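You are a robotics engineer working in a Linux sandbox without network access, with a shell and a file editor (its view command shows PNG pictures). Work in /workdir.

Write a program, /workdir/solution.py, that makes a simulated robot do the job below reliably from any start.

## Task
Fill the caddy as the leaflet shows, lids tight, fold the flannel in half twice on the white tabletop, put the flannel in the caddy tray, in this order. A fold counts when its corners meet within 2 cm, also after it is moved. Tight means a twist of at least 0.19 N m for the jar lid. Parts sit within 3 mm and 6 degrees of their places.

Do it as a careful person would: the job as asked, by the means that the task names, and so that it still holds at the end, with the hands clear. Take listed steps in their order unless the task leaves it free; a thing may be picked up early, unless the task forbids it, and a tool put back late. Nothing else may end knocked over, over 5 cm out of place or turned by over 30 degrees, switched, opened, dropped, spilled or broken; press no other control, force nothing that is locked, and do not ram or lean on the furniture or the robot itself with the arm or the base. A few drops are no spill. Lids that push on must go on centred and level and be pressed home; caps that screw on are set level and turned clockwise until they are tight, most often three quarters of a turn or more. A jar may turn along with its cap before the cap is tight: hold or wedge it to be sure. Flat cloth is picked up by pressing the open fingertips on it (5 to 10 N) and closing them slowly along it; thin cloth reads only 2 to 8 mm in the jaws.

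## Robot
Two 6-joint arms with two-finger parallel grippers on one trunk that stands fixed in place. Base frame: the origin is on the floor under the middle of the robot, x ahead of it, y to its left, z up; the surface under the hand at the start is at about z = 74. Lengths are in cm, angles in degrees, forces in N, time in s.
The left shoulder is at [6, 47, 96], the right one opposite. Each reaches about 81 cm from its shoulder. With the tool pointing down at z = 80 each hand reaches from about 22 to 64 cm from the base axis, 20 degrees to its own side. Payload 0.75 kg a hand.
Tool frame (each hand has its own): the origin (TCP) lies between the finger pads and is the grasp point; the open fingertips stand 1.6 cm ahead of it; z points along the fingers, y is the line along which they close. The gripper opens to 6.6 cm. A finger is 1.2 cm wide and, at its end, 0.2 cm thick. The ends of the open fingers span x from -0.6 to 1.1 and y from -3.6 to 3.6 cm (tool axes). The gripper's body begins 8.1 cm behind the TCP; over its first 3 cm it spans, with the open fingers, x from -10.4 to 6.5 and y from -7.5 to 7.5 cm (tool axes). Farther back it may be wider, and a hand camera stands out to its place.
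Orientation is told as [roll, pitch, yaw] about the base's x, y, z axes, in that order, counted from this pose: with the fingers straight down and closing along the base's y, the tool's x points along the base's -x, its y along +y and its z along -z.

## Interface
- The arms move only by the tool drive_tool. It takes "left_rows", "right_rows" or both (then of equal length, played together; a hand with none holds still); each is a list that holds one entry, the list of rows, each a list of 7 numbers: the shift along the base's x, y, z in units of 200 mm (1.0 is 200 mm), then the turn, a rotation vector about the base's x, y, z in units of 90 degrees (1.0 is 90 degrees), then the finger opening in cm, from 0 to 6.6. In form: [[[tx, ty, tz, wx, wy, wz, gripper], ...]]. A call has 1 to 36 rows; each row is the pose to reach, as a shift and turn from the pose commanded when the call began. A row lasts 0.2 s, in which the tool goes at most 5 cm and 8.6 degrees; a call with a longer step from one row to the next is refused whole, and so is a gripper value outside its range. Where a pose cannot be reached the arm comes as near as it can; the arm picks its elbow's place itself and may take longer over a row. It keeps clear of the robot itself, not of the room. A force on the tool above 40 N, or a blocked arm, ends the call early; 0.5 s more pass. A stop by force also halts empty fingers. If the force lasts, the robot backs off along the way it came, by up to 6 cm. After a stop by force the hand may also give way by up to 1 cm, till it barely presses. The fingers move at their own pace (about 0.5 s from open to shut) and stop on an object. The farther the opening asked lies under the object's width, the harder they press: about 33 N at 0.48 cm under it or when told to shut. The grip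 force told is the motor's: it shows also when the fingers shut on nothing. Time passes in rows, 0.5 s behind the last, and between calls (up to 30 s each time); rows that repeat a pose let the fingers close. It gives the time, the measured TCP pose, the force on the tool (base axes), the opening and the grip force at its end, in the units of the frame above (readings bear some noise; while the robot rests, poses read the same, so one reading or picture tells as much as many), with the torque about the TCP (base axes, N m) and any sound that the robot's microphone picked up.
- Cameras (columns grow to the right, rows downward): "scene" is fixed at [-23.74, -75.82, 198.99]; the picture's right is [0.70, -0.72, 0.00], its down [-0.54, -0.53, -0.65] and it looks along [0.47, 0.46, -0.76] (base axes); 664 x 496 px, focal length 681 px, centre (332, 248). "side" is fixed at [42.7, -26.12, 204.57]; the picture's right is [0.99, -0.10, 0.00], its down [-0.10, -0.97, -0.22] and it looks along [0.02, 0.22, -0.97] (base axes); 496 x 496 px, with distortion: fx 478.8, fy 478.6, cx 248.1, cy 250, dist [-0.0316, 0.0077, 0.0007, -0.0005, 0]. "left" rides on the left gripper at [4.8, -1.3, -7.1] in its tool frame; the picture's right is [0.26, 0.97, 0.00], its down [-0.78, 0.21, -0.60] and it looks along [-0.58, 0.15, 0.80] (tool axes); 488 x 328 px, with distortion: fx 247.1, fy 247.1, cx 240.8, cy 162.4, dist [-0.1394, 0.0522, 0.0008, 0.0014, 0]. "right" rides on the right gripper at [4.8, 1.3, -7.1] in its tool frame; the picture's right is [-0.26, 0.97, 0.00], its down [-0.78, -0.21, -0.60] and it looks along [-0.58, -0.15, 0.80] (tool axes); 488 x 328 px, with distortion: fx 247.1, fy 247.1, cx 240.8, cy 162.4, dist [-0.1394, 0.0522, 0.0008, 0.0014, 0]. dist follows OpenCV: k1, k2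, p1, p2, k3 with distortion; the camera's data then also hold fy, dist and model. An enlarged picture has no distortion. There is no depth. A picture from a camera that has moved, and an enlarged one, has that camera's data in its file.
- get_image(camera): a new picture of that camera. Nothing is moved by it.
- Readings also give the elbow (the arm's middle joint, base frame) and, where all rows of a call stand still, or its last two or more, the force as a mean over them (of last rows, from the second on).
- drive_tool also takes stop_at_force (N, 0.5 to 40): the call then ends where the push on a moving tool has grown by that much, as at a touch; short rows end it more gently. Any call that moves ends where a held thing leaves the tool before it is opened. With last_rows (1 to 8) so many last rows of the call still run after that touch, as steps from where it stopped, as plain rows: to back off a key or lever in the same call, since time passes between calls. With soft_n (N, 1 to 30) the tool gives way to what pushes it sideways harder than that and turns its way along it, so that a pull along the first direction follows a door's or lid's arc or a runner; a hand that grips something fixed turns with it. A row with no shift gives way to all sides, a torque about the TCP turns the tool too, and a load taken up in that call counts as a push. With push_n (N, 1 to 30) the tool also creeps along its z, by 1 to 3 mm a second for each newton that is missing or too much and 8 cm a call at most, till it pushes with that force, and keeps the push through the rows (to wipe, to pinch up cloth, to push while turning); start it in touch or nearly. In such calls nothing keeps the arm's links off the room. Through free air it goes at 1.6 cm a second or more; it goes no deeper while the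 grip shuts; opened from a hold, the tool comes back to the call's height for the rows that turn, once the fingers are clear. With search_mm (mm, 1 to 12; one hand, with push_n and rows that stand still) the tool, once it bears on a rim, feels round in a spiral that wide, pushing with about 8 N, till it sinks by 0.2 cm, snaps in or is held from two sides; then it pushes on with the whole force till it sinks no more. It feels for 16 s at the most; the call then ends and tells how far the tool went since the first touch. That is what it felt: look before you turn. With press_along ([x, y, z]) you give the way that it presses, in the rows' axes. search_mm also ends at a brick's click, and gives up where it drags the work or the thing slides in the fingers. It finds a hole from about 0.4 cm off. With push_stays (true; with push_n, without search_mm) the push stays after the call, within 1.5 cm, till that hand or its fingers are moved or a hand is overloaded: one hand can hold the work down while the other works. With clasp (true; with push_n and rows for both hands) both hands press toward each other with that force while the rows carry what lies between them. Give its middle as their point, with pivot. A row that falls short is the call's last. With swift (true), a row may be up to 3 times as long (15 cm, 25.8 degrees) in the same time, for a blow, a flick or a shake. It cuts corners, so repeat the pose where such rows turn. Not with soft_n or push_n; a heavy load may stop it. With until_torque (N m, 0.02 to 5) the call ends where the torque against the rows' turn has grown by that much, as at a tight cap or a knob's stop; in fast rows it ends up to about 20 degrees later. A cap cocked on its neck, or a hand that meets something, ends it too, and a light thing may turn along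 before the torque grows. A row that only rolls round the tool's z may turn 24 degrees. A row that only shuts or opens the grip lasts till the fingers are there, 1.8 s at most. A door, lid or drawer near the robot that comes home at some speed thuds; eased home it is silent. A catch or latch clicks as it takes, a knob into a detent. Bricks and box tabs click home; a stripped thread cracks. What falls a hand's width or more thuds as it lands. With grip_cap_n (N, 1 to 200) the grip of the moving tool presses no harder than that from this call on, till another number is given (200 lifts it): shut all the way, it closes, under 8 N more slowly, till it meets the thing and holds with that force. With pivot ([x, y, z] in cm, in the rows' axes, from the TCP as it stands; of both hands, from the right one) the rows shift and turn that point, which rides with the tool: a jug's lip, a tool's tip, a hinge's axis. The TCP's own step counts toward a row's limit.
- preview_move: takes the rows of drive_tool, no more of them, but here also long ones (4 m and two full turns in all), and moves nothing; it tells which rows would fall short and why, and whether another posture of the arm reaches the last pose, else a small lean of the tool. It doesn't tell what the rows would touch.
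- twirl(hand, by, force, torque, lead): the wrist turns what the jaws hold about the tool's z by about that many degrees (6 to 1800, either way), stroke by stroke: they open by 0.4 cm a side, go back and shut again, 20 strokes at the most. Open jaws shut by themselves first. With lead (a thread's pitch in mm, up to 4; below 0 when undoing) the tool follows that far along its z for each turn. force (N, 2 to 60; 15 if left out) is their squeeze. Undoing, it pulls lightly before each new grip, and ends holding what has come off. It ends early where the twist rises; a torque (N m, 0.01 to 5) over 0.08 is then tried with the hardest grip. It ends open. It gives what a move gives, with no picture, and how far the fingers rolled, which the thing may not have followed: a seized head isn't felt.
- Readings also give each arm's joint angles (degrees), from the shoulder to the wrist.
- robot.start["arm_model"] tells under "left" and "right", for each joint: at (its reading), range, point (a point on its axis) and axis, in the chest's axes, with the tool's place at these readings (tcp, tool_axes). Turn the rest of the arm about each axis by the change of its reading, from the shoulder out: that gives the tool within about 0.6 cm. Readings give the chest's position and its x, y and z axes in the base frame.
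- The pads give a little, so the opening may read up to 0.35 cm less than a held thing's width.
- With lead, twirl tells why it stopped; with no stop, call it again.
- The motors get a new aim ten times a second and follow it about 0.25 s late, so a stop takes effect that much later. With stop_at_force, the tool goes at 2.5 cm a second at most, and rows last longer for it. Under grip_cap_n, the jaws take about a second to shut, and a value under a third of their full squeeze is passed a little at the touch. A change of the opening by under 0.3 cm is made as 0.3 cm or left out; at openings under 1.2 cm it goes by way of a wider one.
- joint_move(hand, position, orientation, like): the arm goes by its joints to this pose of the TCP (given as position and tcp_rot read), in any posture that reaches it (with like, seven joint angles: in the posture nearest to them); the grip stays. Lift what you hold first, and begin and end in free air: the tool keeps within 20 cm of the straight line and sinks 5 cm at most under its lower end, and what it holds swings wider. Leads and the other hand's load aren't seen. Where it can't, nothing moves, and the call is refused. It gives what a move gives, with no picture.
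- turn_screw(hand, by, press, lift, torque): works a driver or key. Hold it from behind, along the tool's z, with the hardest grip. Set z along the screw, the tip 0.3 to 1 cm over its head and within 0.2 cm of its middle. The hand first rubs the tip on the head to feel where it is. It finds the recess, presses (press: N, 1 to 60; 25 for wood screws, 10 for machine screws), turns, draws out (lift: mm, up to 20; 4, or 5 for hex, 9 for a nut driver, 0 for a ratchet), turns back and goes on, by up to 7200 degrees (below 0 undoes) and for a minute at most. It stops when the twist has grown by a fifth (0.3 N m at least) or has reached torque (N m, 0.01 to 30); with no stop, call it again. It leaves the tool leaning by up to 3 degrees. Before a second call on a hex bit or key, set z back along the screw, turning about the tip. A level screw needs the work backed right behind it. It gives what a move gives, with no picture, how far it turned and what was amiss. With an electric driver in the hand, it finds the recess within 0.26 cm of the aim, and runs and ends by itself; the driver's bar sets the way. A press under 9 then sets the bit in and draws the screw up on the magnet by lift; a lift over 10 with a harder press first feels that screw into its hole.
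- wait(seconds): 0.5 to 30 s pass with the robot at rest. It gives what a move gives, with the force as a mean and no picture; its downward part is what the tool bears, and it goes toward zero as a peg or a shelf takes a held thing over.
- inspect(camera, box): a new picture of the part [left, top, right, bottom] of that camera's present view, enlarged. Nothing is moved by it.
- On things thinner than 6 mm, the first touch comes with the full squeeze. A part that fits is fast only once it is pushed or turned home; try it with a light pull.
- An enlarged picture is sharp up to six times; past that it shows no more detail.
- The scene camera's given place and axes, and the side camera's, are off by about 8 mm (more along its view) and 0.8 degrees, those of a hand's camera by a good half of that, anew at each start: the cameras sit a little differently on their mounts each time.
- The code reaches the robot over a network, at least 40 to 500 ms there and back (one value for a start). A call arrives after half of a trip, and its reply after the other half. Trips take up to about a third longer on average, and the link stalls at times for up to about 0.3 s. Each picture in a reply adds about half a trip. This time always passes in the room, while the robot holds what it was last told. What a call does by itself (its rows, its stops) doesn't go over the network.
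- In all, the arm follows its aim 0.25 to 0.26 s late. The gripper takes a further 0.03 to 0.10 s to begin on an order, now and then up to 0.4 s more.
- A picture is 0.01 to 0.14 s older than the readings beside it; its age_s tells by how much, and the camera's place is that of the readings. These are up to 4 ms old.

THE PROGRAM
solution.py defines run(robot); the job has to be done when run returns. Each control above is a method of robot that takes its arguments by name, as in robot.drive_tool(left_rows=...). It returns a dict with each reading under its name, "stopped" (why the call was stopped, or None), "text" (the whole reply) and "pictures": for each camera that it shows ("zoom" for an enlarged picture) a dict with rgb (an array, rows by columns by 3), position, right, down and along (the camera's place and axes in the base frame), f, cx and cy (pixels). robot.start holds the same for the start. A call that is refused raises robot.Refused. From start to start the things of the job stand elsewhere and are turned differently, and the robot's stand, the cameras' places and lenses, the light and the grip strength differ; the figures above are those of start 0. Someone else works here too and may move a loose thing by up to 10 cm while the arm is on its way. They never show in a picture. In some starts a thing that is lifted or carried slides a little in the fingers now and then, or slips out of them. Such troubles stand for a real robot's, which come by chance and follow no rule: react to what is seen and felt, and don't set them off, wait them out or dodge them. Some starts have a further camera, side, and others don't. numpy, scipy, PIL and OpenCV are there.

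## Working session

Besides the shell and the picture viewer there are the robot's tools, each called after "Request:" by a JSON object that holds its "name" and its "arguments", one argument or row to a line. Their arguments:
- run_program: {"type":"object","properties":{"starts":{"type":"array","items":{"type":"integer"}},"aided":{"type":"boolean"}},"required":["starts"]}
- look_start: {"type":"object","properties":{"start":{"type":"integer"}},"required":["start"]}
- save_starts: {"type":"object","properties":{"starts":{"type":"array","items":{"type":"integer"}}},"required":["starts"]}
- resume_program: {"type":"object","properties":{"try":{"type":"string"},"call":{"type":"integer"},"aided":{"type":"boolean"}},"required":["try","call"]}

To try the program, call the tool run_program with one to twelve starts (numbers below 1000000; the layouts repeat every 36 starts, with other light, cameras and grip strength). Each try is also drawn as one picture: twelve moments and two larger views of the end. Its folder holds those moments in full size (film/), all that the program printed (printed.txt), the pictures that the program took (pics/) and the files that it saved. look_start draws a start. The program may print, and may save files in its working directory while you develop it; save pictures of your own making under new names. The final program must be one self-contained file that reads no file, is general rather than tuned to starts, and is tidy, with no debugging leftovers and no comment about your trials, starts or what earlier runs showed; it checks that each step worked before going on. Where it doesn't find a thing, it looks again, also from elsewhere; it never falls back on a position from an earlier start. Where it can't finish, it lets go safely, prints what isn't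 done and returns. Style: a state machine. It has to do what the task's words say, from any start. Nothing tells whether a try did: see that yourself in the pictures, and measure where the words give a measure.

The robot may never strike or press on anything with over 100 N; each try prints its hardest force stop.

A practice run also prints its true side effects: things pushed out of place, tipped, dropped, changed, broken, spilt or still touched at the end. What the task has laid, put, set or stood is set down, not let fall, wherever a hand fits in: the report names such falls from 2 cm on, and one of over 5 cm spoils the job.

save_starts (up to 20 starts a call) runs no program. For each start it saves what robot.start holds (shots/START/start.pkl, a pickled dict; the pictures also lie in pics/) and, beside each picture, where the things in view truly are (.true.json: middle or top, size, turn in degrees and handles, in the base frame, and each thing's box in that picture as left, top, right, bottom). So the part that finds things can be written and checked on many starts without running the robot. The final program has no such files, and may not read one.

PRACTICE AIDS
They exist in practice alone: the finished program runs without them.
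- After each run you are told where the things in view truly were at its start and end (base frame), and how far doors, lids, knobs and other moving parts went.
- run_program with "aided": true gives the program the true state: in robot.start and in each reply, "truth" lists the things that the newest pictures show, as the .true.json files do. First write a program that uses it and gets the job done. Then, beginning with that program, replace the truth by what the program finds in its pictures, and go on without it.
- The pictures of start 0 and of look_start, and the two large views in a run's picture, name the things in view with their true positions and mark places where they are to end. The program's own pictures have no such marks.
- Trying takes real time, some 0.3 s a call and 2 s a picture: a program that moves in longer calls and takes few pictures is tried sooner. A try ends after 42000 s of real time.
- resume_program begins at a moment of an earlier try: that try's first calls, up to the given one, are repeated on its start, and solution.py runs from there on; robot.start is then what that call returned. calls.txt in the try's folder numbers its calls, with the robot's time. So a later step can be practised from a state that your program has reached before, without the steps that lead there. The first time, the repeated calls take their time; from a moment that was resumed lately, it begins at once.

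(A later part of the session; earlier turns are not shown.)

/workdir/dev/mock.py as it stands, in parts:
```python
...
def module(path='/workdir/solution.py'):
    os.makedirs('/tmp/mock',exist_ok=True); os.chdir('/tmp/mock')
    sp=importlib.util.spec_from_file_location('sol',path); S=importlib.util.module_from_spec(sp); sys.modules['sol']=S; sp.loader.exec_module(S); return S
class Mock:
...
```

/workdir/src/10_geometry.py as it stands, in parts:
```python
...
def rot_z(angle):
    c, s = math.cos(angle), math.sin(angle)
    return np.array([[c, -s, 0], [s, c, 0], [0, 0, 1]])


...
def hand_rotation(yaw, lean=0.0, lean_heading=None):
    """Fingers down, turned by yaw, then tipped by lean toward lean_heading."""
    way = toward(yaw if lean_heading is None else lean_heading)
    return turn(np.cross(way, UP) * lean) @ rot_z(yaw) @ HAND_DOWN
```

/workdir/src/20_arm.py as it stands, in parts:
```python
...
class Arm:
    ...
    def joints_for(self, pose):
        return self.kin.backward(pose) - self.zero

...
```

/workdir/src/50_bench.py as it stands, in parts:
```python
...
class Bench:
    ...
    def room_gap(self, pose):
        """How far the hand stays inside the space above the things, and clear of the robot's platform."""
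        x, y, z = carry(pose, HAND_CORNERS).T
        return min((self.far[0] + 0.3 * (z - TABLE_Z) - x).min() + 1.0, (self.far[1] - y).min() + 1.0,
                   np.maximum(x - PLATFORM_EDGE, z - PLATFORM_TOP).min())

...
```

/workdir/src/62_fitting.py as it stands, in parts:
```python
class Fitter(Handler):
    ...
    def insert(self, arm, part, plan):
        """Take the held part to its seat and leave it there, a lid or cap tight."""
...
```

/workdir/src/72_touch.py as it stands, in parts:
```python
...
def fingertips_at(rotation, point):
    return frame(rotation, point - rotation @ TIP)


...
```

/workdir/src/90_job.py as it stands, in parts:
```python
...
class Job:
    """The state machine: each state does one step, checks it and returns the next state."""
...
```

```bash
cd /workdir && cat src/20_arm.py src/70_outline.py
```

```text
TIP = np.array([0.0, 0.0, 1.6])


class Arm:
    """One arm: where it truly is, and which commands take it to a pose.

    The joints read off by constant angles (zero) and the camera sits a little
    off its given place (mount); both are found by calibration. Each joint also
    rests beside its command, by its sag under gravity and by its friction.
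    """

    OPEN = 6.6
    SAG = np.radians([0.0, 0.14, 0.11, 0.42, 0.40, 0.0])
    FRICTION = np.radians([0.14, 0.19, 0.10, 0.15, 0.18, 0.16])
    GIVE = np.radians([0.14, 0.14, 0.11, 0.42, 0.40, 0.40])
    LOAD_FRICTION = np.radians([0.0, 0.08, 0.08, 0.0, 0.0, 0.0])

    def __init__(self, side, start):
        self.side = side
        self.kin = Kinematics(start["arm_model"][side], np.array(start["chest position"]))
        self.read(start)
        self.zero = np.zeros(6)
        self.given_mount = inverse(self.kin.forward(self.q)) @ given_pose(start["pictures"][side])
        self.mount = self.given_mount
        self.lag = self.slack(self.q)[0]
        self.grip = self.OPEN

    def read(self, reply):
        side = self.side
        turned = Rotation.from_euler("xyz", reply[side + "_tcp_rot"], degrees=True).as_matrix()
        self.q = self.kin.backward(frame(turned @ HAND_DOWN, reply[side + "_position"]))
        self.width = reply[side + "_grip_width"]
        self.force = np.array(reply.get(side + "_mean force") or reply[side + "_contact_force"])
        self.moment = np.array(reply[side + "_moment"])

    @property
    def pose(self):
        return self.pose_at(self.q)

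    @property
    def place(self):
        return self.pose[:3, 3]

    @property
    def tip(self):
        """The point between the fingertips."""
        return carry(self.pose, TIP)

    @property
    def lowest(self):
        """The height of the fingertips' lowest corner."""
        corners = [TIP + (x, side * (self.width / 2 + 0.1), 0) for x in (-0.6, 0.6) for side in (-1, 1)]
        return carry(self.pose, corners)[:, 2].min()

    def pose_at(self, q):
        return self.kin.forward(q + self.zero)

    def joints_for(self, pose):
        return self.kin.backward(pose) - self.zero

    def reaches(self, pose, elbow=32.0, twist=80.0):
        """Whether the pose is in reach, clear of joint limits and of a stretched elbow."""
        q = self.joints_for(pose)
        margin = np.radians([5, 3, 3, 175 - twist, 4, 6])
        return bool(np.all(q > self.kin.low + margin) and np.all(q < self.kin.high - margin)
                    and math.radians(elbow) < q[2] < math.radians(152) and q[4] > 0.25)

    def bearing(self, point):
        return heading(point - self.kin.shoulder)

    def slack(self, q):
        """Middle and half width of the band in which a command moves no joint."""
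        pose, axes, pivots = self.kin.chain(q)
        weights = ((7.8, (pivots[1] + pivots[2]) / 2, 2), (7.8, (pivots[2] + pivots[3]) / 2, 3),
                   (8.8, pivots[4] + 9.0 * pose[:3, 2] - 1.5 * pose[:3, 0], 6))
        load = np.zeros(6)
        for weight, point, joints in weights:
            load[:joints] += (axes * np.cross((point - pivots) / 100, -weight * UP)).sum(1)[:joints]
        return -self.SAG * load, self.FRICTION + self.LOAD_FRICTION * np.abs(load)

    def line(self, goal, pace, start=None, least=2):
        """Joint angles, one set a row, along a straight line with a soft start and end."""
        q0 = self.q if start is None else start
        q1, begin = self.joints_for(goal), self.pose_at(q0)
        shift = goal[:3, 3] - begin[:3, 3]
        tip = swing(begin[:3, 2], goal[:3, 2])
        turning = math.degrees(length(tip) + abs(q1[5] - q0[5]) / 2)
        count = max(least, math.ceil(1.3 * max(length(shift) / pace, turning / min(7.0, 3 * pace))))
        steps = np.minimum(np.minimum(np.arange(1, count + 1), np.arange(count, 0, -1)),
                           max(1.0, count / 4))
        path = []
        for part in np.cumsum(steps) / steps.sum():
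            pose = frame(turn(tip * part) @ begin[:3, :3], begin[:3, 3] + shift * part)
            path.append(np.append(self.joints_for(pose)[:5], q0[5] + (q1[5] - q0[5]) * part))
        return path

    def route(self, goals, pace):
        path = []
        for goal in goals:
            path += self.line(goal, pace, path[-1] if path else None)
        return path

    def commands(self, path):
        """Joint commands that make the joints follow the path despite sag and friction."""
        middle, half = self.slack(self.q)
        side = np.clip((self.lag - middle) / half, -1, 1)
        result, before = [], self.q
        for q in path:
            side = np.clip(side + (q - before) / math.radians(0.04), -1, 1)
            middle, half = self.slack(q)
            result.append(q + middle + half * side)
            before = q
        return result

    def pressing(self, command, force):
        """The command, moved on so far that the fingertips bear down with that force."""
        return command + self.GIVE * self.kin.torques(command, -force * UP, carry(self.kin.forward(command), TIP))

    def relax(self, gain):
        """In free air the lag lies within the slack: draw the estimate toward it."""
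        middle, half = self.slack(self.q)
        self.lag += gain * (np.clip(self.lag, middle - half, middle + half) - self.lag)


class Rig:
    """Both arms, and the calls that move them."""

    def __init__(self, robot):
        self.robot = robot
        self.left = Arm("left", robot.start)
        self.right = Arm("right", robot.start)
        self.arms = (self.left, self.right)

    def other(self, arm):
        return self.right if arm is self.left else self.left

    def call(self, name, **arguments):
        aims = [arm.q + arm.lag for arm in self.arms]
        reply = getattr(self.robot, name)(**arguments)
        for arm, aim in zip(self.arms, aims):
            arm.read(reply)
            arm.lag = aim - arm.q
        return reply

    def play(self, commands, grips=None, **options):
        """Send joint commands ({arm: one a row}); returns why the arms stopped early, or None."""
        arms = list(commands)
        count = max(len(commands[arm]) for arm in arms)
        tracks = {}
        for arm in arms:
            grip = np.atleast_1d((grips or {}).get(arm, arm.grip))
            tracks[arm] = np.array([np.append(commands[arm][min(k, len(commands[arm]) - 1)],
                                              grip[min(k, len(grip) - 1)]) for k in range(count)])
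        tracks = self.subdivide(tracks)
        while len(tracks[arms[0]]):
            rows = {arm: self.rows(arm, tracks[arm][:36]) for arm in arms}
            count = min(len(some) for some in rows.values())
            reply = self.call("drive_tool", **{arm.side + "_rows": [rows[arm][:count]] for arm in arms},
                              **options)
            for arm in arms:
                arm.grip = float(tracks[arm][count - 1, 6])
                arm.lag = tracks[arm][count - 1, :6] - arm.q
                tracks[arm] = tracks[arm][count:]
            if reply["stopped"]:
                for arm in arms:
                    arm.lag = np.zeros(6)
                return reply["stopped"]
            if "out of reach" in reply["text"]:
                for arm in arms:
                    arm.lag = arm.slack(arm.q)[0]
                return "a hand is out of reach"
        return None

    @staticmethod
    def subdivide(tracks):
        """Put in rows wherever a step would be longer than the robot takes."""
        last = {arm: np.append(arm.q + arm.lag, tracks[arm][0, 6]) for arm in tracks}
        result = {arm: [] for arm in tracks}
        for rows in zip(*tracks.values()):
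            need = 1
            for arm, row in zip(tracks, rows):
                step = inverse(arm.kin.forward(last[arm])) @ arm.kin.forward(row)
                need = max(need, math.ceil(length(step[:3, 3]) / 4.6),
                           math.ceil(math.degrees(length(turn_of(step[:3, :3]))) / 8.0))
            for arm, row in zip(tracks, rows):
                result[arm] += list(np.linspace(last[arm], row, need + 1)[1:])
                last[arm] = row
        return {arm: np.array(rows) for arm, rows in result.items()}

    @staticmethod
    def rows(arm, track):
        """The track's first rows, as far as they stay within a half turn."""
        base, rows = arm.kin.forward(arm.q + arm.lag), []
        for row in track:
            pose = arm.kin.forward(row)
            turned = np.degrees(turn_of(pose[:3, :3] @ base[:3, :3].T))
            if length(turned) > 170:
                break
            rows.append([float(v) for v in (*(pose[:3, 3] - base[:3, 3]) / 20, *turned / 90,
                                            np.clip(row[6], 0, Arm.OPEN))])
        return rows

    def follow(self, paths, grips=None, touching=False, **options):
        """Run joint paths ({arm: path}); a stop is a trouble."""
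        stop = self.play({arm: arm.commands(path) for arm, path in paths.items()}, grips, **options)
        if stop:
            raise Trouble(stop)
        if not touching:
            for arm in paths:
                arm.relax(0.6)

    def move(self, arm, *goals, pace=3.5, grip=None, touching=False):
        self.follow({arm: arm.route(goals, pace)}, None if grip is None else {arm: grip}, touching)

    def move_all(self, goals, pace=3.5, grip=None):
        """Move the hands at once, each to its goal ({arm: pose})."""
        self.follow({arm: arm.line(goal, pace) for arm, goal in goals.items()},
                    None if grip is None else dict.fromkeys(goals, grip))

    def settle(self, arm, goal, tip=0.0, within=0.05, tries=6):
        """Correct the hand until the point that far ahead of the TCP is on its goal."""
        for attempt in range(tries + 1):
            miss = carry(goal, tip * UP) - carry(arm.pose, tip * UP)
            if (length(miss[:2]) < within and abs(miss[2]) < 3 * within) or attempt == tries:
                return length(miss[:2])
            self.follow({arm: arm.line(goal, 1.0, least=3)})

    def press(self, arm, goal, force, pace=0.6):
        """Move to the goal and bear down there; returns how far the hand stays above it."""
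        commands = arm.commands(arm.line(goal, pace, least=3))
        forces = np.linspace(0, force, 2 + math.ceil(force / 4))[1:]
        stop = self.play({arm: commands + [arm.pressing(commands[-1], f) for f in forces]})
        if stop:
            raise Trouble(stop)
        return arm.place[2] - goal[2, 3]

    def set_grip(self, arm, width, rows=2, **options):
        widths = np.linspace(arm.grip, width, rows + 1)[1:] if rows > 2 else width
        return self.play({arm: [arm.q + arm.lag] * rows}, {arm: widths}, **options)
# ---------------------------------------------------------------- the flannel's outline

SHEET = 29.7
NEAR, RIGHT, FAR, LEFT = range(4)


class Outline:
    """The flannel seen from above: its near left, near right, far right and far left corner.

    Once it is folded, the side that counts as near is the one with the last fold.
    """

    def __init__(self, corners):
        self.corners = corners
        self.middle = at_height(corners.mean(0), TABLE_Z)
        self.forward = unit(corners[2] + corners[3] - corners[0] - corners[1])
        self.pose = frame(rot_z(heading(self.forward)), self.middle)
        self.sides = length(corners - np.roll(corners, -1, axis=0))
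        self.depth, self.width = self.sides[[RIGHT, LEFT]].mean(), self.sides[[NEAR, FAR]].mean()

    @staticmethod
    def placed(x, y, yaw, depth, width):
        corners = [(a * depth / 2, b * width / 2, 0.2) for a, b in ((-1, 1), (-1, -1), (1, -1), (1, 1))]
        return Outline(carry(table_pose(x, y, yaw), corners))

    @property
    def folds(self):
        return int(self.depth < 0.72 * SHEET) + int(self.width < 0.72 * SHEET)

    @property
    def border(self):
        return np.linspace(self.corners, np.roll(self.corners, -1, axis=0), 12).reshape(-1, 3)

    def inward(self, side):
        return np.cross(UP, unit(self.corners[(side + 1) % 4] - self.corners[side]))

    def spot(self, side, inset):
        """The point that far inward of a side's middle."""
        middle = (self.corners[side] + self.corners[(side + 1) % 4]) / 2
        return at_height(middle, TABLE_Z) + inset * self.inward(side)

    def lies_as(self, other, shift=1.5, turning=4.0):
        return length(self.middle - other.middle) < shift and angle_between(self.forward, other.forward) < turning


def cloth_border(view, z):
    """Points on the flannel's border, as far as the picture shows it, taken to lie at height z."""
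    mask = ((view.material("purple") > 0.5) & (view.clear > 0)).astype(np.uint8)
    mask = cv2.morphologyEx(mask, cv2.MORPH_OPEN, np.ones((3, 3), np.uint8))
    contours = cv2.findContours(mask, cv2.RETR_EXTERNAL, cv2.CHAIN_APPROX_NONE)[0]
    contours = [c[:, 0].astype(float) for c in contours if cv2.contourArea(c) > 0.002 * mask.size]
    if not contours:
        return np.zeros((0, 3))
    uv = np.vstack(contours)
    normals = np.vstack([unit(np.roll(c, -4, axis=0) - np.roll(c, 4, axis=0))[:, ::-1] * [-1, 1] for c in contours])
    offsets = np.arange(-5.0, 5.1, 0.5)
    line = uv[:, None] + offsets[:, None] * normals[:, None]
    tint = sample(view.image[..., 2] - view.image[..., 1], line)
    inside, outside = tint[:, :3].mean(1), tint[:, -3:].mean(1)
    share = np.clip((tint - outside[:, None]) / np.maximum(inside - outside, 1e-3)[:, None], 0, 1)
    uv = uv + (0.5 * share.sum(1) - 5.25)[:, None] * normals
    good = (sample(view.clear, line).min(1) > 0.99) & (inside - outside > 0.05)
    points = view.on_level(uv[good], z)
    return points[(length(points - view.eye) < 2.6 * (view.eye[2] - z)) & (points[:, 0] < 74.0)]


def box_around(points, forward):
    """The smallest rectangle around the points: near left, near right, far right and far left corner."""
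    box = cv2.boxPoints(cv2.minAreaRect(points[:, :2].astype(np.float32))).astype(float)
    box = np.column_stack([box, np.full(4, points[0, 2])])
    turns = [wrap(heading(corner - box.mean(0)) - heading(forward)) for corner in box]
    box = box[np.argsort(turns)]
    return min((np.roll(box, k, axis=0) for k in range(4)), key=lambda c: -unit(c[2] + c[3] - c[0] - c[1]) @ forward)


def fit_sides(corners, points, reaches=(2.0, 0.8, 0.4)):
    """Move each side of a quadrilateral onto the points near it.

    Returns the new corners and, for each side, the share of its length that is seen in place.
    """
    for reach in reaches:
        lines, seen = [], []
        for a, b in zip(corners, np.roll(corners, -1, axis=0)):
            out = np.cross(unit(b - a), UP)
            part, off = (points - a) @ (b - a) / length(b - a) ** 2, (points - a) @ out
            near = (np.abs(part - 0.5) < 0.47) & (np.abs(off) < reach)
            terms, ends = np.column_stack([1 - part, part])[near], np.zeros(2)
            for _ in range(4):
                weighted = terms.T / (1 + ((off[near] - terms @ ends) / (reach / 3)) ** 2)
                ends = np.linalg.solve(weighted @ terms + [[0.21, -0.2], [-0.2, 0.21]], weighted @ off[near])
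            lines.append(np.cross([*(a + ends[0] * out)[:2], 1.0], [*(b + ends[1] * out)[:2], 1.0]))
            seen.append(len(set((part[near] * 16).astype(int))) / 16)
        meets = np.cross(np.roll(lines, 1, axis=0), lines)
        corners = np.column_stack([meets[:, :2] / meets[:, 2:], corners[:, 2]])
    return corners, np.array(seen)
```

```bash
cd /workdir && cat dev/harness.py dev/calib0.py dev/mock.py dev/tq12.py; cat src/10_geometry.py; grep -n "def hand_gap" -B12 -A14 src/*.py | cut -d- -f3- ; grep -n "def room_gap" -A10 src/*.py | cut -d- -f3-; ls runs | tail -12
```

```text
# ---- development harness (never part of the final program) ----
import pickle as _pk, time as _tm, os as _os
class Logged:
    def __init__(self, robot):
        self._r = robot; self.start = robot.start; self.Refused = robot.Refused
        self.n = 0; self.truth = {}
        self._f = open('log.pkl', 'wb')
        self._put('start', {}, robot.start)
    def _put(self, name, kw, r):
        d = {k: v for k, v in r.items() if k != 'pictures'}
        d['pictures'] = {c: {k: v for k, v in p.items() if k != 'rgb'} for c, p in r.get('pictures', {}).items()}
        for t in r.get('truth') or []: self.truth[t['name']] = t
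        _pk.dump((self.n, name, kw, d), self._f); self._f.flush()
    def __getattr__(self, name):
        fn = getattr(self._r, name)
        def call(**kw):
            self.n += 1
            try: r = fn(**kw)
            except self.Refused as e:
                self._put(name, kw, {'refused': str(e)}); raise
            self._put(name, kw, r)
            return r
        return call
_dbg = open('debug.txt', 'w')
def dbg(*a):
    with np.printoptions(precision=2, suppress=True, linewidth=200):
        print(*[round(float(x), 2) if isinstance(x, (float, np.floating)) else x for x in a], file=_dbg, flush=True)

def run(robot):
    import traceback
    try: main(robot)
    except Exception: dbg('CRASH',traceback.format_exc()[-700:])
def cached_calibration(robot,rig,eyes,scout):
    key='/workdir/cache/c2_'+'_'.join(str(v) for v in robot.start['left_position']+robot.start['right_position'])
    if _os.path.exists(key):
        eyes.errors,eyes.caddy=_pk.load(open(key,'rb'))
        for arm,errors in zip(rig.arms,eyes.errors.reshape(2,12)): arm.zero,arm.mount=np.radians(errors[:6]),arm.given_mount@nudge(errors[6:])
    else:
        for k in range(3):
            try: scout.calibrate(); break
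            except Trouble as e: dbg('TROUBLE',e)
        _pk.dump((eyes.errors,eyes.caddy),open(key,'wb'))
def counter():
    f='/workdir/cache/count'; import fcntl
    with open(f,'a+') as h:
        fcntl.flock(h,fcntl.LOCK_EX); h.seek(0); n=len(h.read()); h.write('x')
    return n
def resumed_job(raw,run):
    robot=Logged(raw); now=robot.start; robot.start=_pk.load(open('/workdir/runs/%s/log.pkl'%run,'rb'))[3]
    for c,p in robot.start['pictures'].items(): p['rgb']=cv2.imread('/workdir/runs/%s/pics/000_%s.png'%(run,c))[:,:,::-1]
    job=Job(robot); cached_calibration(robot,job.rig,job.eyes,job.scout); job.calibrated=True
    for a in job.rig.arms: a.read(now); a.lag=a.slack(a.q)[0]; a.grip=min(a.width,6.6)
    return robot,job
"""kinematics-only stand-in for the robot: catches reach and row errors offline"""
import sys,os,math,numpy as np,importlib.util
sys.path.insert(0,'/workdir/dev'); import common
from scipy.spatial.transform import Rotation as Ro
BOXES=np.array([[[-10.4,-3,-13],[0,3,-8.1]],[[-2.5,-7.5,-11.5],[2.5,7.5,-8.1]],[[0,-3.5,-11],[6.8,3.5,-6.3]],[[-2,-5,-8.1],[2,5,-3]],[[-3.5,-3.5,-20],[3.5,3.5,-11]]])
PTS=np.vstack([lo+(hi-lo)*np.stack(np.meshgrid(*[np.linspace(0,1,6)]*3),-1).reshape(-1,3) for lo,hi in BOXES])
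def module(path='/workdir/solution.py'):
    os.makedirs('/tmp/mock',exist_ok=True); os.chdir('/tmp/mock')
    sp=importlib.util.spec_from_file_location('sol',path); S=importlib.util.module_from_spec(sp); sys.modules['sol']=S; sp.loader.exec_module(S); return S
class Mock:
    class Refused(Exception): pass
    def __init__(self,S,n=33):
        self.S=S; self.start=common.start(n); self.rig=S.Rig(self); self.P={a.side:a.pose for a in self.rig.arms}; self.g={'left':6.6,'right':6.6}; self.worst={}
    def reply(self,text=''):
        r={'stopped':None,'text':text,'pictures':{}}
        for s,P in self.P.items():
            r[s+'_position']=list(P[:3,3]); r[s+'_tcp_rot']=list(Ro.from_matrix(P[:3,:3]@self.S.HAND_DOWN.T).as_euler('xyz',degrees=True)); r[s+'_grip_width']=self.g[s]; r[s+'_contact_force']=[0,0,0]; r[s+'_moment']=[0,0,0]
        return r
    def drive_tool(self,**kw):
        S=self.S
        tr={a.side:[self.P[a.side]] for a in self.rig.arms}
        for a in self.rig.arms:
            rows=kw.get(a.side+'_rows')
            if not rows: continue
            base=self.P[a.side]
            for r in rows[0]:
                P=S.frame(S.turn(np.array(r[3:6])*math.pi/2)@base[:3,:3],base[:3,3]+20*np.array(r[:3])); q=a.kin.backward(P)
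                tr[a.side].append(P)
                if np.any(q<a.kin.low) or np.any(q>a.kin.high) or q[2]<math.radians(34): print('REACH',a.side,P[:3,3].round(1),np.degrees(q).round())
            self.P[a.side]=P; self.g[a.side]=r[6]
        worst=9
        for k in range(max(map(len,tr.values()))):
            A,B=(t[min(k,len(t)-1)] for t in tr.values())
            for P,Q in ((A,B),(B,A)):
                p=S.carry(S.inverse(P)@Q,PTS); d=min(np.linalg.norm(np.maximum(np.maximum(lo-p,p-hi),0),axis=1).min() for lo,hi in BOXES)
                if d<worst: worst,where=d,(A[:3,3].round(1),B[:3,3].round(1))
        if worst<.8: print('HANDS',round(worst,1),where)
        return self.reply()
import sys,json,glob; sys.path.insert(0,'/workdir/dev')
from mock import *
import numpy as np, math
S=module(); out=[]
S.spy_fold=lambda *a:None; S.spy_lay=lambda *a: out.append(("LAY2",)+a)
S.dbg=lambda *a: out.append(a) if a[0] in('LAY2','TRAY','DRAG') else None
def truth(n):
    f=(glob.glob(f'/workdir/shots/{n}/*scene*.true.json')+glob.glob(f'/workdir/shots/{n}/*/*scene*.true.json'))[0]; return {t['name']:t for t in json.load(open(f))['things']}
for n in map(int,sys.argv[1:]) if len(sys.argv)>1 else range(36):
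    m=Mock(S); J=S.Job(m); T=truth(n); c=T['caddy']; J.eyes.caddy=S.table_pose(*c['centre'][:2],c['yaw']); J.bench.seated=list(S.PARTS); F=J.folder; out.clear(); s='%2d cad %4.0f %4.0f %4.0f |'%(n,*c['centre'][:2],c['yaw'])
    F.check_layers=lambda *a:None; F.holds_ridge=lambda a:True; F.look_down=lambda arm,o,side:o; J.scout.caddy_view=lambda *a:None
    try:
        fl=T['flannel']; C=np.array(fl['own_corners']); C[:,2]=74.1; a=F.sheet_place(); s+=' A %.0f %.0f'%tuple(a.middle[:2]); F.spread(S.Outline(C),a); st=F.fold_sheet(a)
        b=F.strip_place(); s+=' B %.1f'%b.middle[1]; F.turn_strip(st,b); p=F.fold_strip(b); g=F.packet_place(); s+=' P %s'%S.table_values(g.pose).round(); F.slide_packet(p,g); h=F.take_up(g); F.tray_track(h)
    except S.Trouble as e: s+=' !! '+str(e)
    for a in out:
        if a[0]=='DRAG': s+=' '+''.join(str(o[:2+(o[2]<1)]).replace(' ','') for o in a[3] if o!=(0,0,1.0))+';'
        if a[0]=='LAY2': s+=' up %.0f lay %s'%(a[2],np.array(a[3]))
        if a[0]=='TRAY': s+=' T %s %s'%(a[1].round(),a[2])
    print(s)
# ---------------------------------------------------------------- geometry

UP = np.array([0.0, 0.0, 1.0])
HAND_DOWN = np.diag([-1.0, 1.0, -1.0])


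def frame(rotation=None, origin=(0.0, 0.0, 0.0)):
    pose = np.eye(4)
    pose[:3, 3] = origin
    if rotation is not None:
        pose[:3, :3] = rotation
    return pose


def turn(vector):
    """Rotation matrix of a rotation vector in radians."""
    return cv2.Rodrigues(np.asarray(vector, float))[0]


def turn_of(rotation):
    return Rotation.from_matrix(rotation).as_rotvec()


def rot_x(angle):
    c, s = math.cos(angle), math.sin(angle)
    return np.array([[1, 0, 0], [0, c, -s], [0, s, c]])


def rot_y(angle):
    c, s = math.cos(angle), math.sin(angle)
    return np.array([[c, 0, s], [0, 1, 0], [-s, 0, c]])


def rot_z(angle):
    c, s = math.cos(angle), math.sin(angle)
    return np.array([[c, -s, 0], [s, c, 0], [0, 0, 1]])


def nudge(step):
    """Pose made of a shift (cm) and a rotation vector (degrees)."""
    return frame(turn(np.radians(step[3:6])), step[:3])


def shifted(pose, by):
    return frame(pose[:3, :3], pose[:3, 3] + by)


def inverse(pose):
    return frame(pose[:3, :3].T, -pose[:3, :3].T @ pose[:3, 3])


def carry(pose, points):
    return np.asarray(points, float) @ pose[:3, :3].T + pose[:3, 3]


def length(vector):
    return np.linalg.norm(vector, axis=-1)


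def unit(vector):
    return vector / np.maximum(length(vector), 1e-9)[..., None]


def heading(vector):
    return math.atan2(vector[1], vector[0])


def toward(angle):
    return np.array([math.cos(angle), math.sin(angle), 0.0])


def at_height(point, z):
    return np.array([point[0], point[1], z], float)


def wrap(angle):
    return (angle + math.pi) % (2 * math.pi) - math.pi


def angle_between(a, b):
    return math.degrees(math.acos(np.clip(np.dot(unit(a), unit(b)), -1, 1)))


def swing(a, b):
    """Rotation vector of the shortest turn from direction a to direction b."""
    return unit(np.cross(a, b)) * math.radians(angle_between(a, b))


def hand_rotation(yaw, lean=0.0, lean_heading=None):
    """Fingers down, turned by yaw, then tipped by lean toward lean_heading."""
    way = toward(yaw if lean_heading is None else lean_heading)
    return turn(np.cross(way, UP) * lean) @ rot_z(yaw) @ HAND_DOWN
SEATS = {part: np.array([*HOLES[hole][:2], HOLE_FLOOR + rise]) for part, hole, rise in (
    (JAR, "jar", 0.0), (SIEVE, "jar", 0.4), (LID, "jar", 4.5), (BOTTLE, "bottle", 0.0),
    (CAP, "bottle", 7.7), (LOUPE, "loupe", 0.0), (BRUSH, "brush", 0.0))}

# The gripper's rail, bracket, camera and wrist as boxes (tool axes): lowest and highest x, half width, back and front z.
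HAND_BOXES = ((-3.5, 3.5, 7.5, -12.0, -8.1), (-10.4, 0.0, 3.5, -14.0, -8.1), (2.5, 6.8, 3.7, -11.0, -6.0),
              (-4.0, 4.0, 4.0, -24.0, -8.1))
HAND_CORNERS = np.array([(x, side * y, z) for x, y, z in ((-10.4, 4, -8.1), (6.8, 4, -6), (-3, 7.5, -8.1),
                                                         (3, 7.5, -8.1), (0, 4, 1.6)) for side in (-1, 1)])
PLATFORM_EDGE, PLATFORM_TOP = 17.5, 84.0


src/50_bench.py:16:def hand_gap(points, width):
    """How far the hand, open that wide, stays from points given in its own frame."""
    x, y, z = points[:, 0], np.abs(points[:, 1]), points[:, 2]
    low, high, thick = (np.interp(-z, -FINGER[:, 0], FINGER[:, k]) for k in (1, 2, 3))
    boxes = ((low, high, width / 2 + thick, -8.1, FINGER[0, 0]), *HAND_BOXES)
    return min(np.max([a - x, x - b, y - half, back - z, z - front], axis=0).min(initial=9.0)
               for a, b, half, back, front in boxes)


class Bench:
    """The parts' places, and a map of where the tabletop is bare or covered by the flannel."""

    STEP = 0.4

    def __init__(self, eyes):
src/50_bench.py:57:    def room_gap(self, pose):
        """How far the hand stays inside the space above the things, and clear of the robot's platform."""
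        x, y, z = carry(pose, HAND_CORNERS).T
        return min((self.far[0] + 0.3 * (z - TABLE_Z) - x).min() + 1.0, (self.far[1] - y).min() + 1.0,
                   np.maximum(x - PLATFORM_EDGE, z - PLATFORM_TOP).min())

    def chart(self, view):
        """Enter what a picture shows of the tabletop, where it shows it best."""
        uv = view.project(self.grid)
        sight = self.grid - view.eye
        sharpness = ((sample(view.clear, uv) > 0.99) * (unit(sight) @ view.pose[:3, 2] > 0.6)
092_start33
092_start357
092_start69
093_start105
093_start141
093_start177
093_start213
093_start249
093_start285
093_start321
093_start33
093_start357
```

```bash
cd /workdir && for s in 0 1 3 9; do grep -E 'SEEN|DRAG|PINCH1' runs/083_start$s/debug.txt | head -8 | cut -c1-170; echo; done; ls runs/092_start33/pics | tr '\n' ' '; cat dev/pm.sh
```

```text
SEEN 382 0 [48.3  4.1  5.6] [28.  29.6 28.4 29.8] [1. 1. 1. 1.] true 
DRAG [48.34  4.08  5.63] [42.  2. -0.] [(0, 0, 1.0), (0, 0, 1.0)]
SEEN 397 0 [42.2  2.1  0.7] [30.  29.5 29.5 29.8] [1. 1. 1. 1.] true 
PINCH1 0.2 0.2
SEEN 415 1 [36.5  1.8 -1.2] [30.1 14.6 30.  14.7] [1.  0.9 0.9 1. ] true gaps [0.5 0.5]
DRAG [36.48  1.82 -1.22] [ 39.5  10.5 -90. ] [(0, 0, 1.0), (45, 0, 1.0)]
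SEEN 430 1 [ 39.8  10.7 -89.8] [30.  14.9 30.1 15. ] [1. 1. 1. 1.] true gaps [0.5 0.6]
SEEN 465 2 [46.5  7.8 -8.3] [15.2 13.5 15.  13.5] [1. 1. 1. 1.] true spread 11.44 [ 4.6 -2.2 10.8 -2.3 11.1 -2.6]

SEEN 418 0 [47.9  4.2  5. ] [28.  29.6 28.5 29.8] [1.  0.9 0.8 1. ] true 
DRAG [47.91  4.15  5.04] [42.  4.  0.] [(0, 0, 1.0), (0, 0, 1.0)]
SEEN 431 0 [42.   4.2  0.6] [29.9 29.5 29.7 29.7] [1.  0.9 0.7 1. ] true 
PINCH1 0.2 0.2
SEEN 450 1 [36.2  3.9  0.2] [30.2 14.7 29.6 14.7] [1.  0.6 0.8 1. ] true gaps [0.4 0.6]
DRAG [36.23  3.89  0.16] [ 41.    8.5 -90. ] [(0, 0, 1.0), (0, 0, 1.0)]
SEEN 462 1 [ 41.4   8.2 -87.9] [29.8 15.  30.  14.8] [0.9 1.  0.9 0.3] true gaps [0.5 0.7]
SEEN 466 1 [ 41.5   8.2 -88. ] [29.8 15.  30.  14.8] [1.  1.  1.  0.3] true gaps [0.5 0.7]

SEEN 445 0 [50.3  5.5  2.1] [28.3 29.8 28.6 30.4] [1.  0.8 0.8 1. ] true 
DRAG [50.29  5.46  2.11] [42.  6.  0.] [(0, 0, 1.0), (0, 0, 1.0)]
SEEN 461 0 [42.   6.1  0.8] [30.2 29.8 30.  29.9] [1.  0.9 0.8 1. ] true 
PINCH1 0.2 0.2
SEEN 480 1 [36.5  6.   2. ] [30.4 14.7 29.7 14.9] [1.  0.5 0.9 1. ] true gaps [0.5 0.5]
DRAG [36.51  6.01  1.95] [ 39.5  10.5 -90. ] [(0, 0, 1.0), (45, 0, 1.0)]
SEEN 495 1 [ 40.2  10.9 -87.6] [29.6 15.  30.2 15.2] [1.  1.  0.8 0.6] true gaps [0.5 0.5]
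SEEN 529 2 [46.3 10.5  2. ] [14.9 13.8 16.6 13. ] [1.  0.7 0.9 1. ] true spread 9.77 [ 4.  -3.5  9.6 -1.   9.7 -1.3]

SEEN 397 0 [49.4  4.8  5.9] [28.1 30.  28.7 29.8] [1.  0.9 0.8 1. ] true 
DRAG [49.4   4.83  5.93] [42.  2. -0.] [(0, 0, 1.0), (0, 0, 1.0)]
SEEN 412 0 [41.8  2.2  0.6] [30.  29.6 29.9 29.8] [1.  1.  0.9 1. ] true 
PINCH1 0.21 0.19
SEEN 432 1 [36.5  2.1  0.7] [30.2 14.6 30.  14.7] [1.  0.7 0.9 1. ] true gaps [0.5 0.5]
DRAG [36.47  2.1   0.66] [ 39.5  10.5 -90. ] [(0, 0, 1.0), (45, 0, 1.0)]
SEEN 447 1 [ 39.8  10.8 -91. ] [30.1 15.  29.9 15. ] [1.  1.  1.  0.4] true gaps [0.5 0.5]
SEEN 451 1 [ 39.8  10.8 -90.6] [30.1 15.  30.  15. ] [1.  1.  1.  0.6] true gaps [0.5 0.5]

000_left.json 000_left.png 000_right.json 000_right.png 000_scene.json 000_scene.png 000_side.json 000_side.png 003_left.json 003_left.png 006_left.json 006_left.png 023_left.json 023_left.png 026_left.json 026_left.png 028_left.json 028_left.png 029_right.json 029_right.png 051_left.json 051_left.png 068_left.json 068_left.png 070_left.json 070_left.png 073_left.json 073_left.png 074_right.json 074_right.png 075_scene.json 075_scene.png 083_scene.json 083_scene.png 086_scene.json 086_scene.png 092_scene.json 092_scene.png 095_scene.json 095_scene.png 101_scene.json 101_scene.png 105_left.json 105_left.png 115_left.json 115_left.png 127_right.json 127_right.png 136_right.json 136_right.png #!/bin/bash
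# usage: pm.sh height cols file...   (files relative to runs/)
cd /workdir; h=$1; c=$2; shift 2; python3 - <<P
import glob,cv2,numpy as np
ims=[]
for n in "$*".split():
    for f in sorted(glob.glob('runs/'+n)):
        im=cv2.imread(f); H=$h; W=H*7//5; s=min(H/im.shape[0],W/im.shape[1]); im=cv2.resize(im,None,fx=s,fy=s,interpolation=cv2.INTER_AREA); o=np.zeros((H,W,3),np.uint8); o[:im.shape[0],:im.shape[1]]=im[:H,:W]
        cv2.putText(o,f.split('start')[1].replace('pics/','')[:-4],(3,14),0,.5,(0,200,255),1); ims.append(o)
while len(ims)%$c: ims.append(ims[0]*0)
cv2.imwrite('view/m.png',np.vstack([np.hstack(ims[i:i+$c]) for i in range(0,len(ims),$c)]))
P
```

```bash
cd /workdir; dev/pm.sh 400 2 '092_start33/pics/068_left.png' '092_start33/pics/073_left.png' '092_start33/pics/074_right.png' '092_start33/pics/075_scene.png'; cat src/15_kinematics.py | head -60; grep -n "FINGER =" -A2 src/*.py
```

```text
class Kinematics:
    """A six-joint arm: waist, shoulder, elbow and a roll-pitch-roll wrist."""

    FLANGE = np.array([[0.0, 0.0, 1.0], [0.0, 1.0, 0.0], [-1.0, 0.0, 0.0]])

    def __init__(self, model, chest):
        points = np.array(model["point"])
        self.shoulder = points[1] + chest
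        upper = points[3] - points[1]
        self.upper = length(upper)
        self.bend = math.atan2(length(upper[:2]), upper[2]) - math.radians(model["at"][1])
        self.fore = length(points[5] - points[3])
        self.hand = length(np.array(model["tcp"]) - points[5])
        limits = np.radians(np.delete(model["range"], 2, axis=0))
        self.low, self.high = limits[:, 0], limits[:, 1]

    def chain(self, q):
        """The tool's pose, the joints' axes and a point on each axis."""
        waist = rot_z(q[0])
        elbow = self.shoulder + waist @ rot_y(q[1] + self.bend)[:, 2] * self.upper
        forearm = waist @ rot_y(q[1] + q[2] - math.pi / 2)
        wrist = elbow + forearm[:, 0] * self.fore
        hand = forearm @ rot_x(q[3]) @ rot_y(q[4])
        pose = frame(hand @ rot_x(q[5]) @ self.FLANGE, wrist + hand[:, 0] * self.hand)
        axes = np.array([UP, waist[:, 1], waist[:, 1], forearm[:, 0], hand[:, 1], hand[:, 0]])
        return pose, axes, np.array([self.shoulder, self.shoulder, elbow, wrist, wrist, wrist])

    def forward(self, q):
        return self.chain(q)[0]

    def backward(self, pose):
        """Elbow-up joint angles; a pose out of reach gives a stretched arm."""
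        wrist = pose[:3, 3] - pose[:3, 2] * self.hand - self.shoulder
        span = min(length(wrist), self.upper + self.fore - 1e-6)
        rise = math.atan2(length(wrist[:2]), wrist[2])
        a, b = self.upper, self.fore
        at_shoulder = math.acos(np.clip((a * a + span * span - b * b) / (2 * a * span), -1, 1))
        at_elbow = math.acos(np.clip((span * span - a * a - b * b) / (2 * a * b), -1, 1))
        q = [heading(wrist), rise - at_shoulder - self.bend, at_elbow + self.bend]
        w = (rot_z(q[0]) @ rot_y(q[1] + q[2] - math.pi / 2)).T @ pose[:3, :3] @ self.FLANGE.T
        return np.array(q + [math.atan2(w[1, 0], -w[2, 0]), math.acos(np.clip(w[0, 0], -1, 1)),
                             math.atan2(w[0, 1], w[0, 2])])

    def torques(self, q, force, point=None):
        """Joint torques (N m) from a force (N) at a point of the hand."""
        pose, axes, pivots = self.chain(q)
        point = pose[:3, 3] if point is None else point
        return (axes * np.cross((point - pivots) / 100, force)).sum(1)
src/40_eyes.py:4:FINGER = np.array([(1.6, -0.6, 0.62, 0.25), (-3.2, -1.0, 1.65, 2.4), (-4.3, -1.5, 2.2, 3.4), (-6.4, -1.5, 2.2, 4.2)])
src/40_eyes.py-5-
src/40_eyes.py-6-
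```

View /workdir/view/m.png

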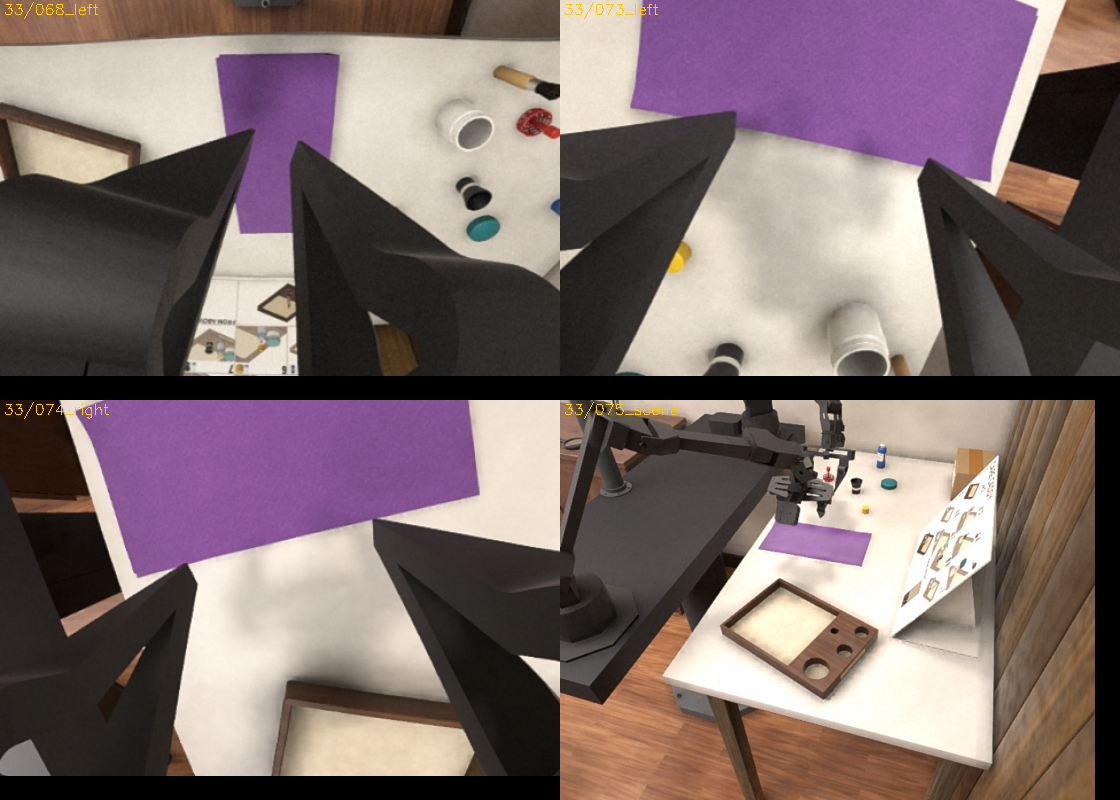

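```bash
cd /workdir && cat > dev/tq16.py <<'E'
import sys; sys.path.insert(0,'/workdir/dev')
from mock import *
S=module(); m=Mock(S); J=S.Job(m); L,R=J.rig.arms; r=math.radians
print(L.kin.upper,L.kin.fore,L.kin.hand,np.degrees(L.kin.low).round(),np.degrees(L.kin.high).round())
def low(h,lean,roll,p):
    rot=S.hand_rotation(r(h)+math.pi/2,r(lean),r(h))@S.rot_z(r(roll)); return S.fingertips_at(rot,np.array(p,float))
q=lambda a,P:np.degrees(a.joints_for(P)).round().astype(int)
for xc in (34,38):
  for ys in (4,10,16):
    y1,y2=ys+14.85,ys-14.85; print('xc',xc,'ys',ys)
    for h in (0,20):
        P=low(h,58,0,(xc-1.5,y1-2,76.2)); print('  R scoop',h,q(R,P),'gap %.1f'%J.bench.room_gap(P),'mid',q(R,low(h,70,90,(xc+3,ys,88))),'end',q(R,low(h,58,180,(xc+3,y2+2,75))))
    print('  L entry',q(L,low(-90,58,0,(xc+5,y1-2,76))),q(L,low(-90,58,0,(xc+13,y1-3,76))),'mid',q(L,low(-90,0,0,(xc+13,ys,88))),'end',q(L,low(-90,0,0,(xc+13,y2+2.5,74.5))),q(L,low(-90,-20,0,(xc+13,y2+2.5,74.5))))
E
python3 dev/tq16.py; python3 dev/tq12.py 2>&1 | grep cad | cut -c1-44 | paste - - | head -20
```

```text
30.58669155041127 30.00273487534095 19.973134456063725 [-175. -104.    2. -175. -105. -175.] [175.  70. 178. 175. 126. 175.]
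xc 34 ys 4
  R scoop 0 [ 83  86  11 -59  80   2] gap 2.8 mid [ 78  49  72 -78  70 117] end [  72   46  105  -88   54 -125]
  R scoop 20 [ 81  74  38 -65  55   5] gap 1.7 mid [ 75  39  93 -98  51 129] end [  67   41  118 -120   46 -111]
  L entry [-20  40 118 -95  53  64] [-17  47  99 -84  55  48] mid [-46  66  11   0 103 -46] end [-53  79  11   0  90 -53] [-57  80  11  11 106 -55]
xc 34 ys 10
  R scoop 0 [ 83  86  11 -59  81   2] gap 2.8 mid [ 79  63  45 -73  74 103] end [  74   52   90  -80   56 -136]
  R scoop 20 [ 82  86  11 -58  62  -9] gap 1.7 mid [ 77  48  75 -90  52 117] end [  70   46  105 -108   43 -123]
  L entry [-10  39 122 -87  57  67] [ -9  45 102 -79  58  52] mid [-42  45  52   0  83 -42] end [-50  79  11   0  90 -50] [-54  80  11  12 105 -53]
xc 34 ys 16
  R scoop 0 [ 84  85  11 -58  81   2] gap 2.8 mid [ 80  79  11 -70  81  87] end [  76   60   71  -72   60 -148]
  R scoop 20 [ 82  86  11 -57  63  -9] gap 1.7 mid [ 78  61  49 -79  54 100] end [  73   52   89  -96   43 -137]
  L entry [  0  38 123 -78  60  68] [ -1  45 104 -73  63  54] mid [-37  36  69   0  76 -37] end [-47  69  31   0  80 -47] [-51  80  11  13 104 -50]
xc 38 ys 4
  R scoop 0 [ 79  86  11 -59  77   1] gap 6.8 mid [ 74  51  69 -79  67 115] end [  66   47  101  -91   51 -128]
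  R scoop 20 [ 77  77  31 -63  53  -1] gap 5.7 mid [  70   41   90 -100   47  127] end [  61   43  114 -125   42 -113]
  L entry [-18  43 109 -89  54  56] [-16  51  88 -78  56  41] mid [-44  66  11   0 102 -44] end [-51  79  11   0  90 -51] [-54  80  11  12 105 -53]
xc 38 ys 10
  R scoop 0 [ 80  85  11 -59  78   1] gap 6.8 mid [ 76  66  38 -73  72  99] end [  69   53   86  -81   53 -140]
  R scoop 20 [ 78  86  11 -57  59 -11] gap 5.7 mid [ 72  50  71 -90  48 114] end [  65   47  101 -111   40 -125]
  L entry [ -9  42 112 -82  58  59] [ -9  50  91 -75  60  45] mid [-39  57  30   0  94 -39] end [-48  79  11   0  90 -48] [-52  80  11  13 105 -50]
xc 38 ys 16
  R scoop 0 [ 81  85  11 -59  79   0] gap 6.8 mid [ 77  79  11 -70  77  86] end [  72   62   66  -73   57 -152]
  R scoop 20 [ 79  85  11 -57  60 -11] gap 5.7 mid [ 74  64  43 -77  51  96] end [  68   54   85  -97   39 -140]
  L entry [  0  41 114 -75  61  61] [ -1  49  93 -70  65  47] mid [-35  43  55   0  82 -35] end [-44  79  11   0  90 -44] [-48  80  11  14 104 -47]
 0 cad   44  -29  -68 | A 42 2 B 1.5 P [49. 	 1 cad   44  -30 -100 | A 42 3 B 3.5 P [49. 
 2 cad   49  -27   -7 | A 40 5 B 8.5 P [49. 	 3 cad   42  -29  -23 | A 42 5 B 7.5 P [49. 
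 4 cad   45  -30 -108 | A 42 5 B 4.5 P [49. 	 5 cad   43  -23 -103 | A 42 11 B 11.5 P [49
 6 cad   42  -29 -158 | A 42 8 B 8.5 P [49. 	 7 cad   45  -29   -8 | A 40 4 B 6.5 P [49. 
 8 cad   41  -26  -78 | A 42 4 B 4.5 P [49. 	 9 cad   43  -30   68 | A 42 2 B 3.5 P [49. 
10 cad   39  -30  -14 | A 42 4 B 5.5 P [49. 	11 cad   45  -30  -87 | A 42 1 B 1.5 P [49. 
12 cad   37  -28    7 | A 42 5 B 7.5 P [49. 	13 cad   46  -26   95 | A 40 1 B 4.5 P [49. 
14 cad   40  -24  174 | A 40 13 B 13.5 P [49	15 cad   41  -27   94 | A 42 1 B 2.5 P [49. 
16 cad   51  -32  -94 | A 42 1 B 1.5 P [49. 	17 cad   46  -31  -77 | A 42 1 B 1.5 P [49. 
18 cad   44  -30  -67 | A 42 1 B 1.5 P [49. 	19 cad   43  -27   72 | A 42 5 B 6.5 P [49. 
20 cad   38  -33  -70 | A 42 1 B 1.5 P [49. 	21 cad   40  -30   15 | A 42 4 B 6.5 P [49. 
22 cad   40  -27  110 | A 40 4 B 5.5 P [49. 	23 cad   40  -25  -88 | A 42 7 B 5.5 P [49. 
24 cad   41  -18  -94 | A 40 14 B 5.5 P [49.	25 cad   42  -32  -66 | A 42 1 B 1.5 P [49. 
26 cad   47  -30  -90 | A 42 2 B 1.5 P [49. 	27 cad   35  -31  180 | A 42 6 B 6.5 P [49. 
28 cad   46  -28 -111 | A 42 7 B 7.5 P [49. 	29 cad   39  -26  -85 | A 42 5 B 4.5 P [49. 
30 cad   48  -29 -111 | A 42 6 B 6.5 P [49. 	31 cad   42  -26   78 | A 42 4 B 6.5 P [49. 
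32 cad   39  -28   10 | A 42 4 B 7.5 P [49. 	33 cad   47  -31   70 | A 42 1 B 3.5 P [49. 
34 cad   38  -30  176 | A 42 7 B 7.5 P [49. 	35 cad   44  -25 -101 | A 42 9 B 9.5 P [49. 
```

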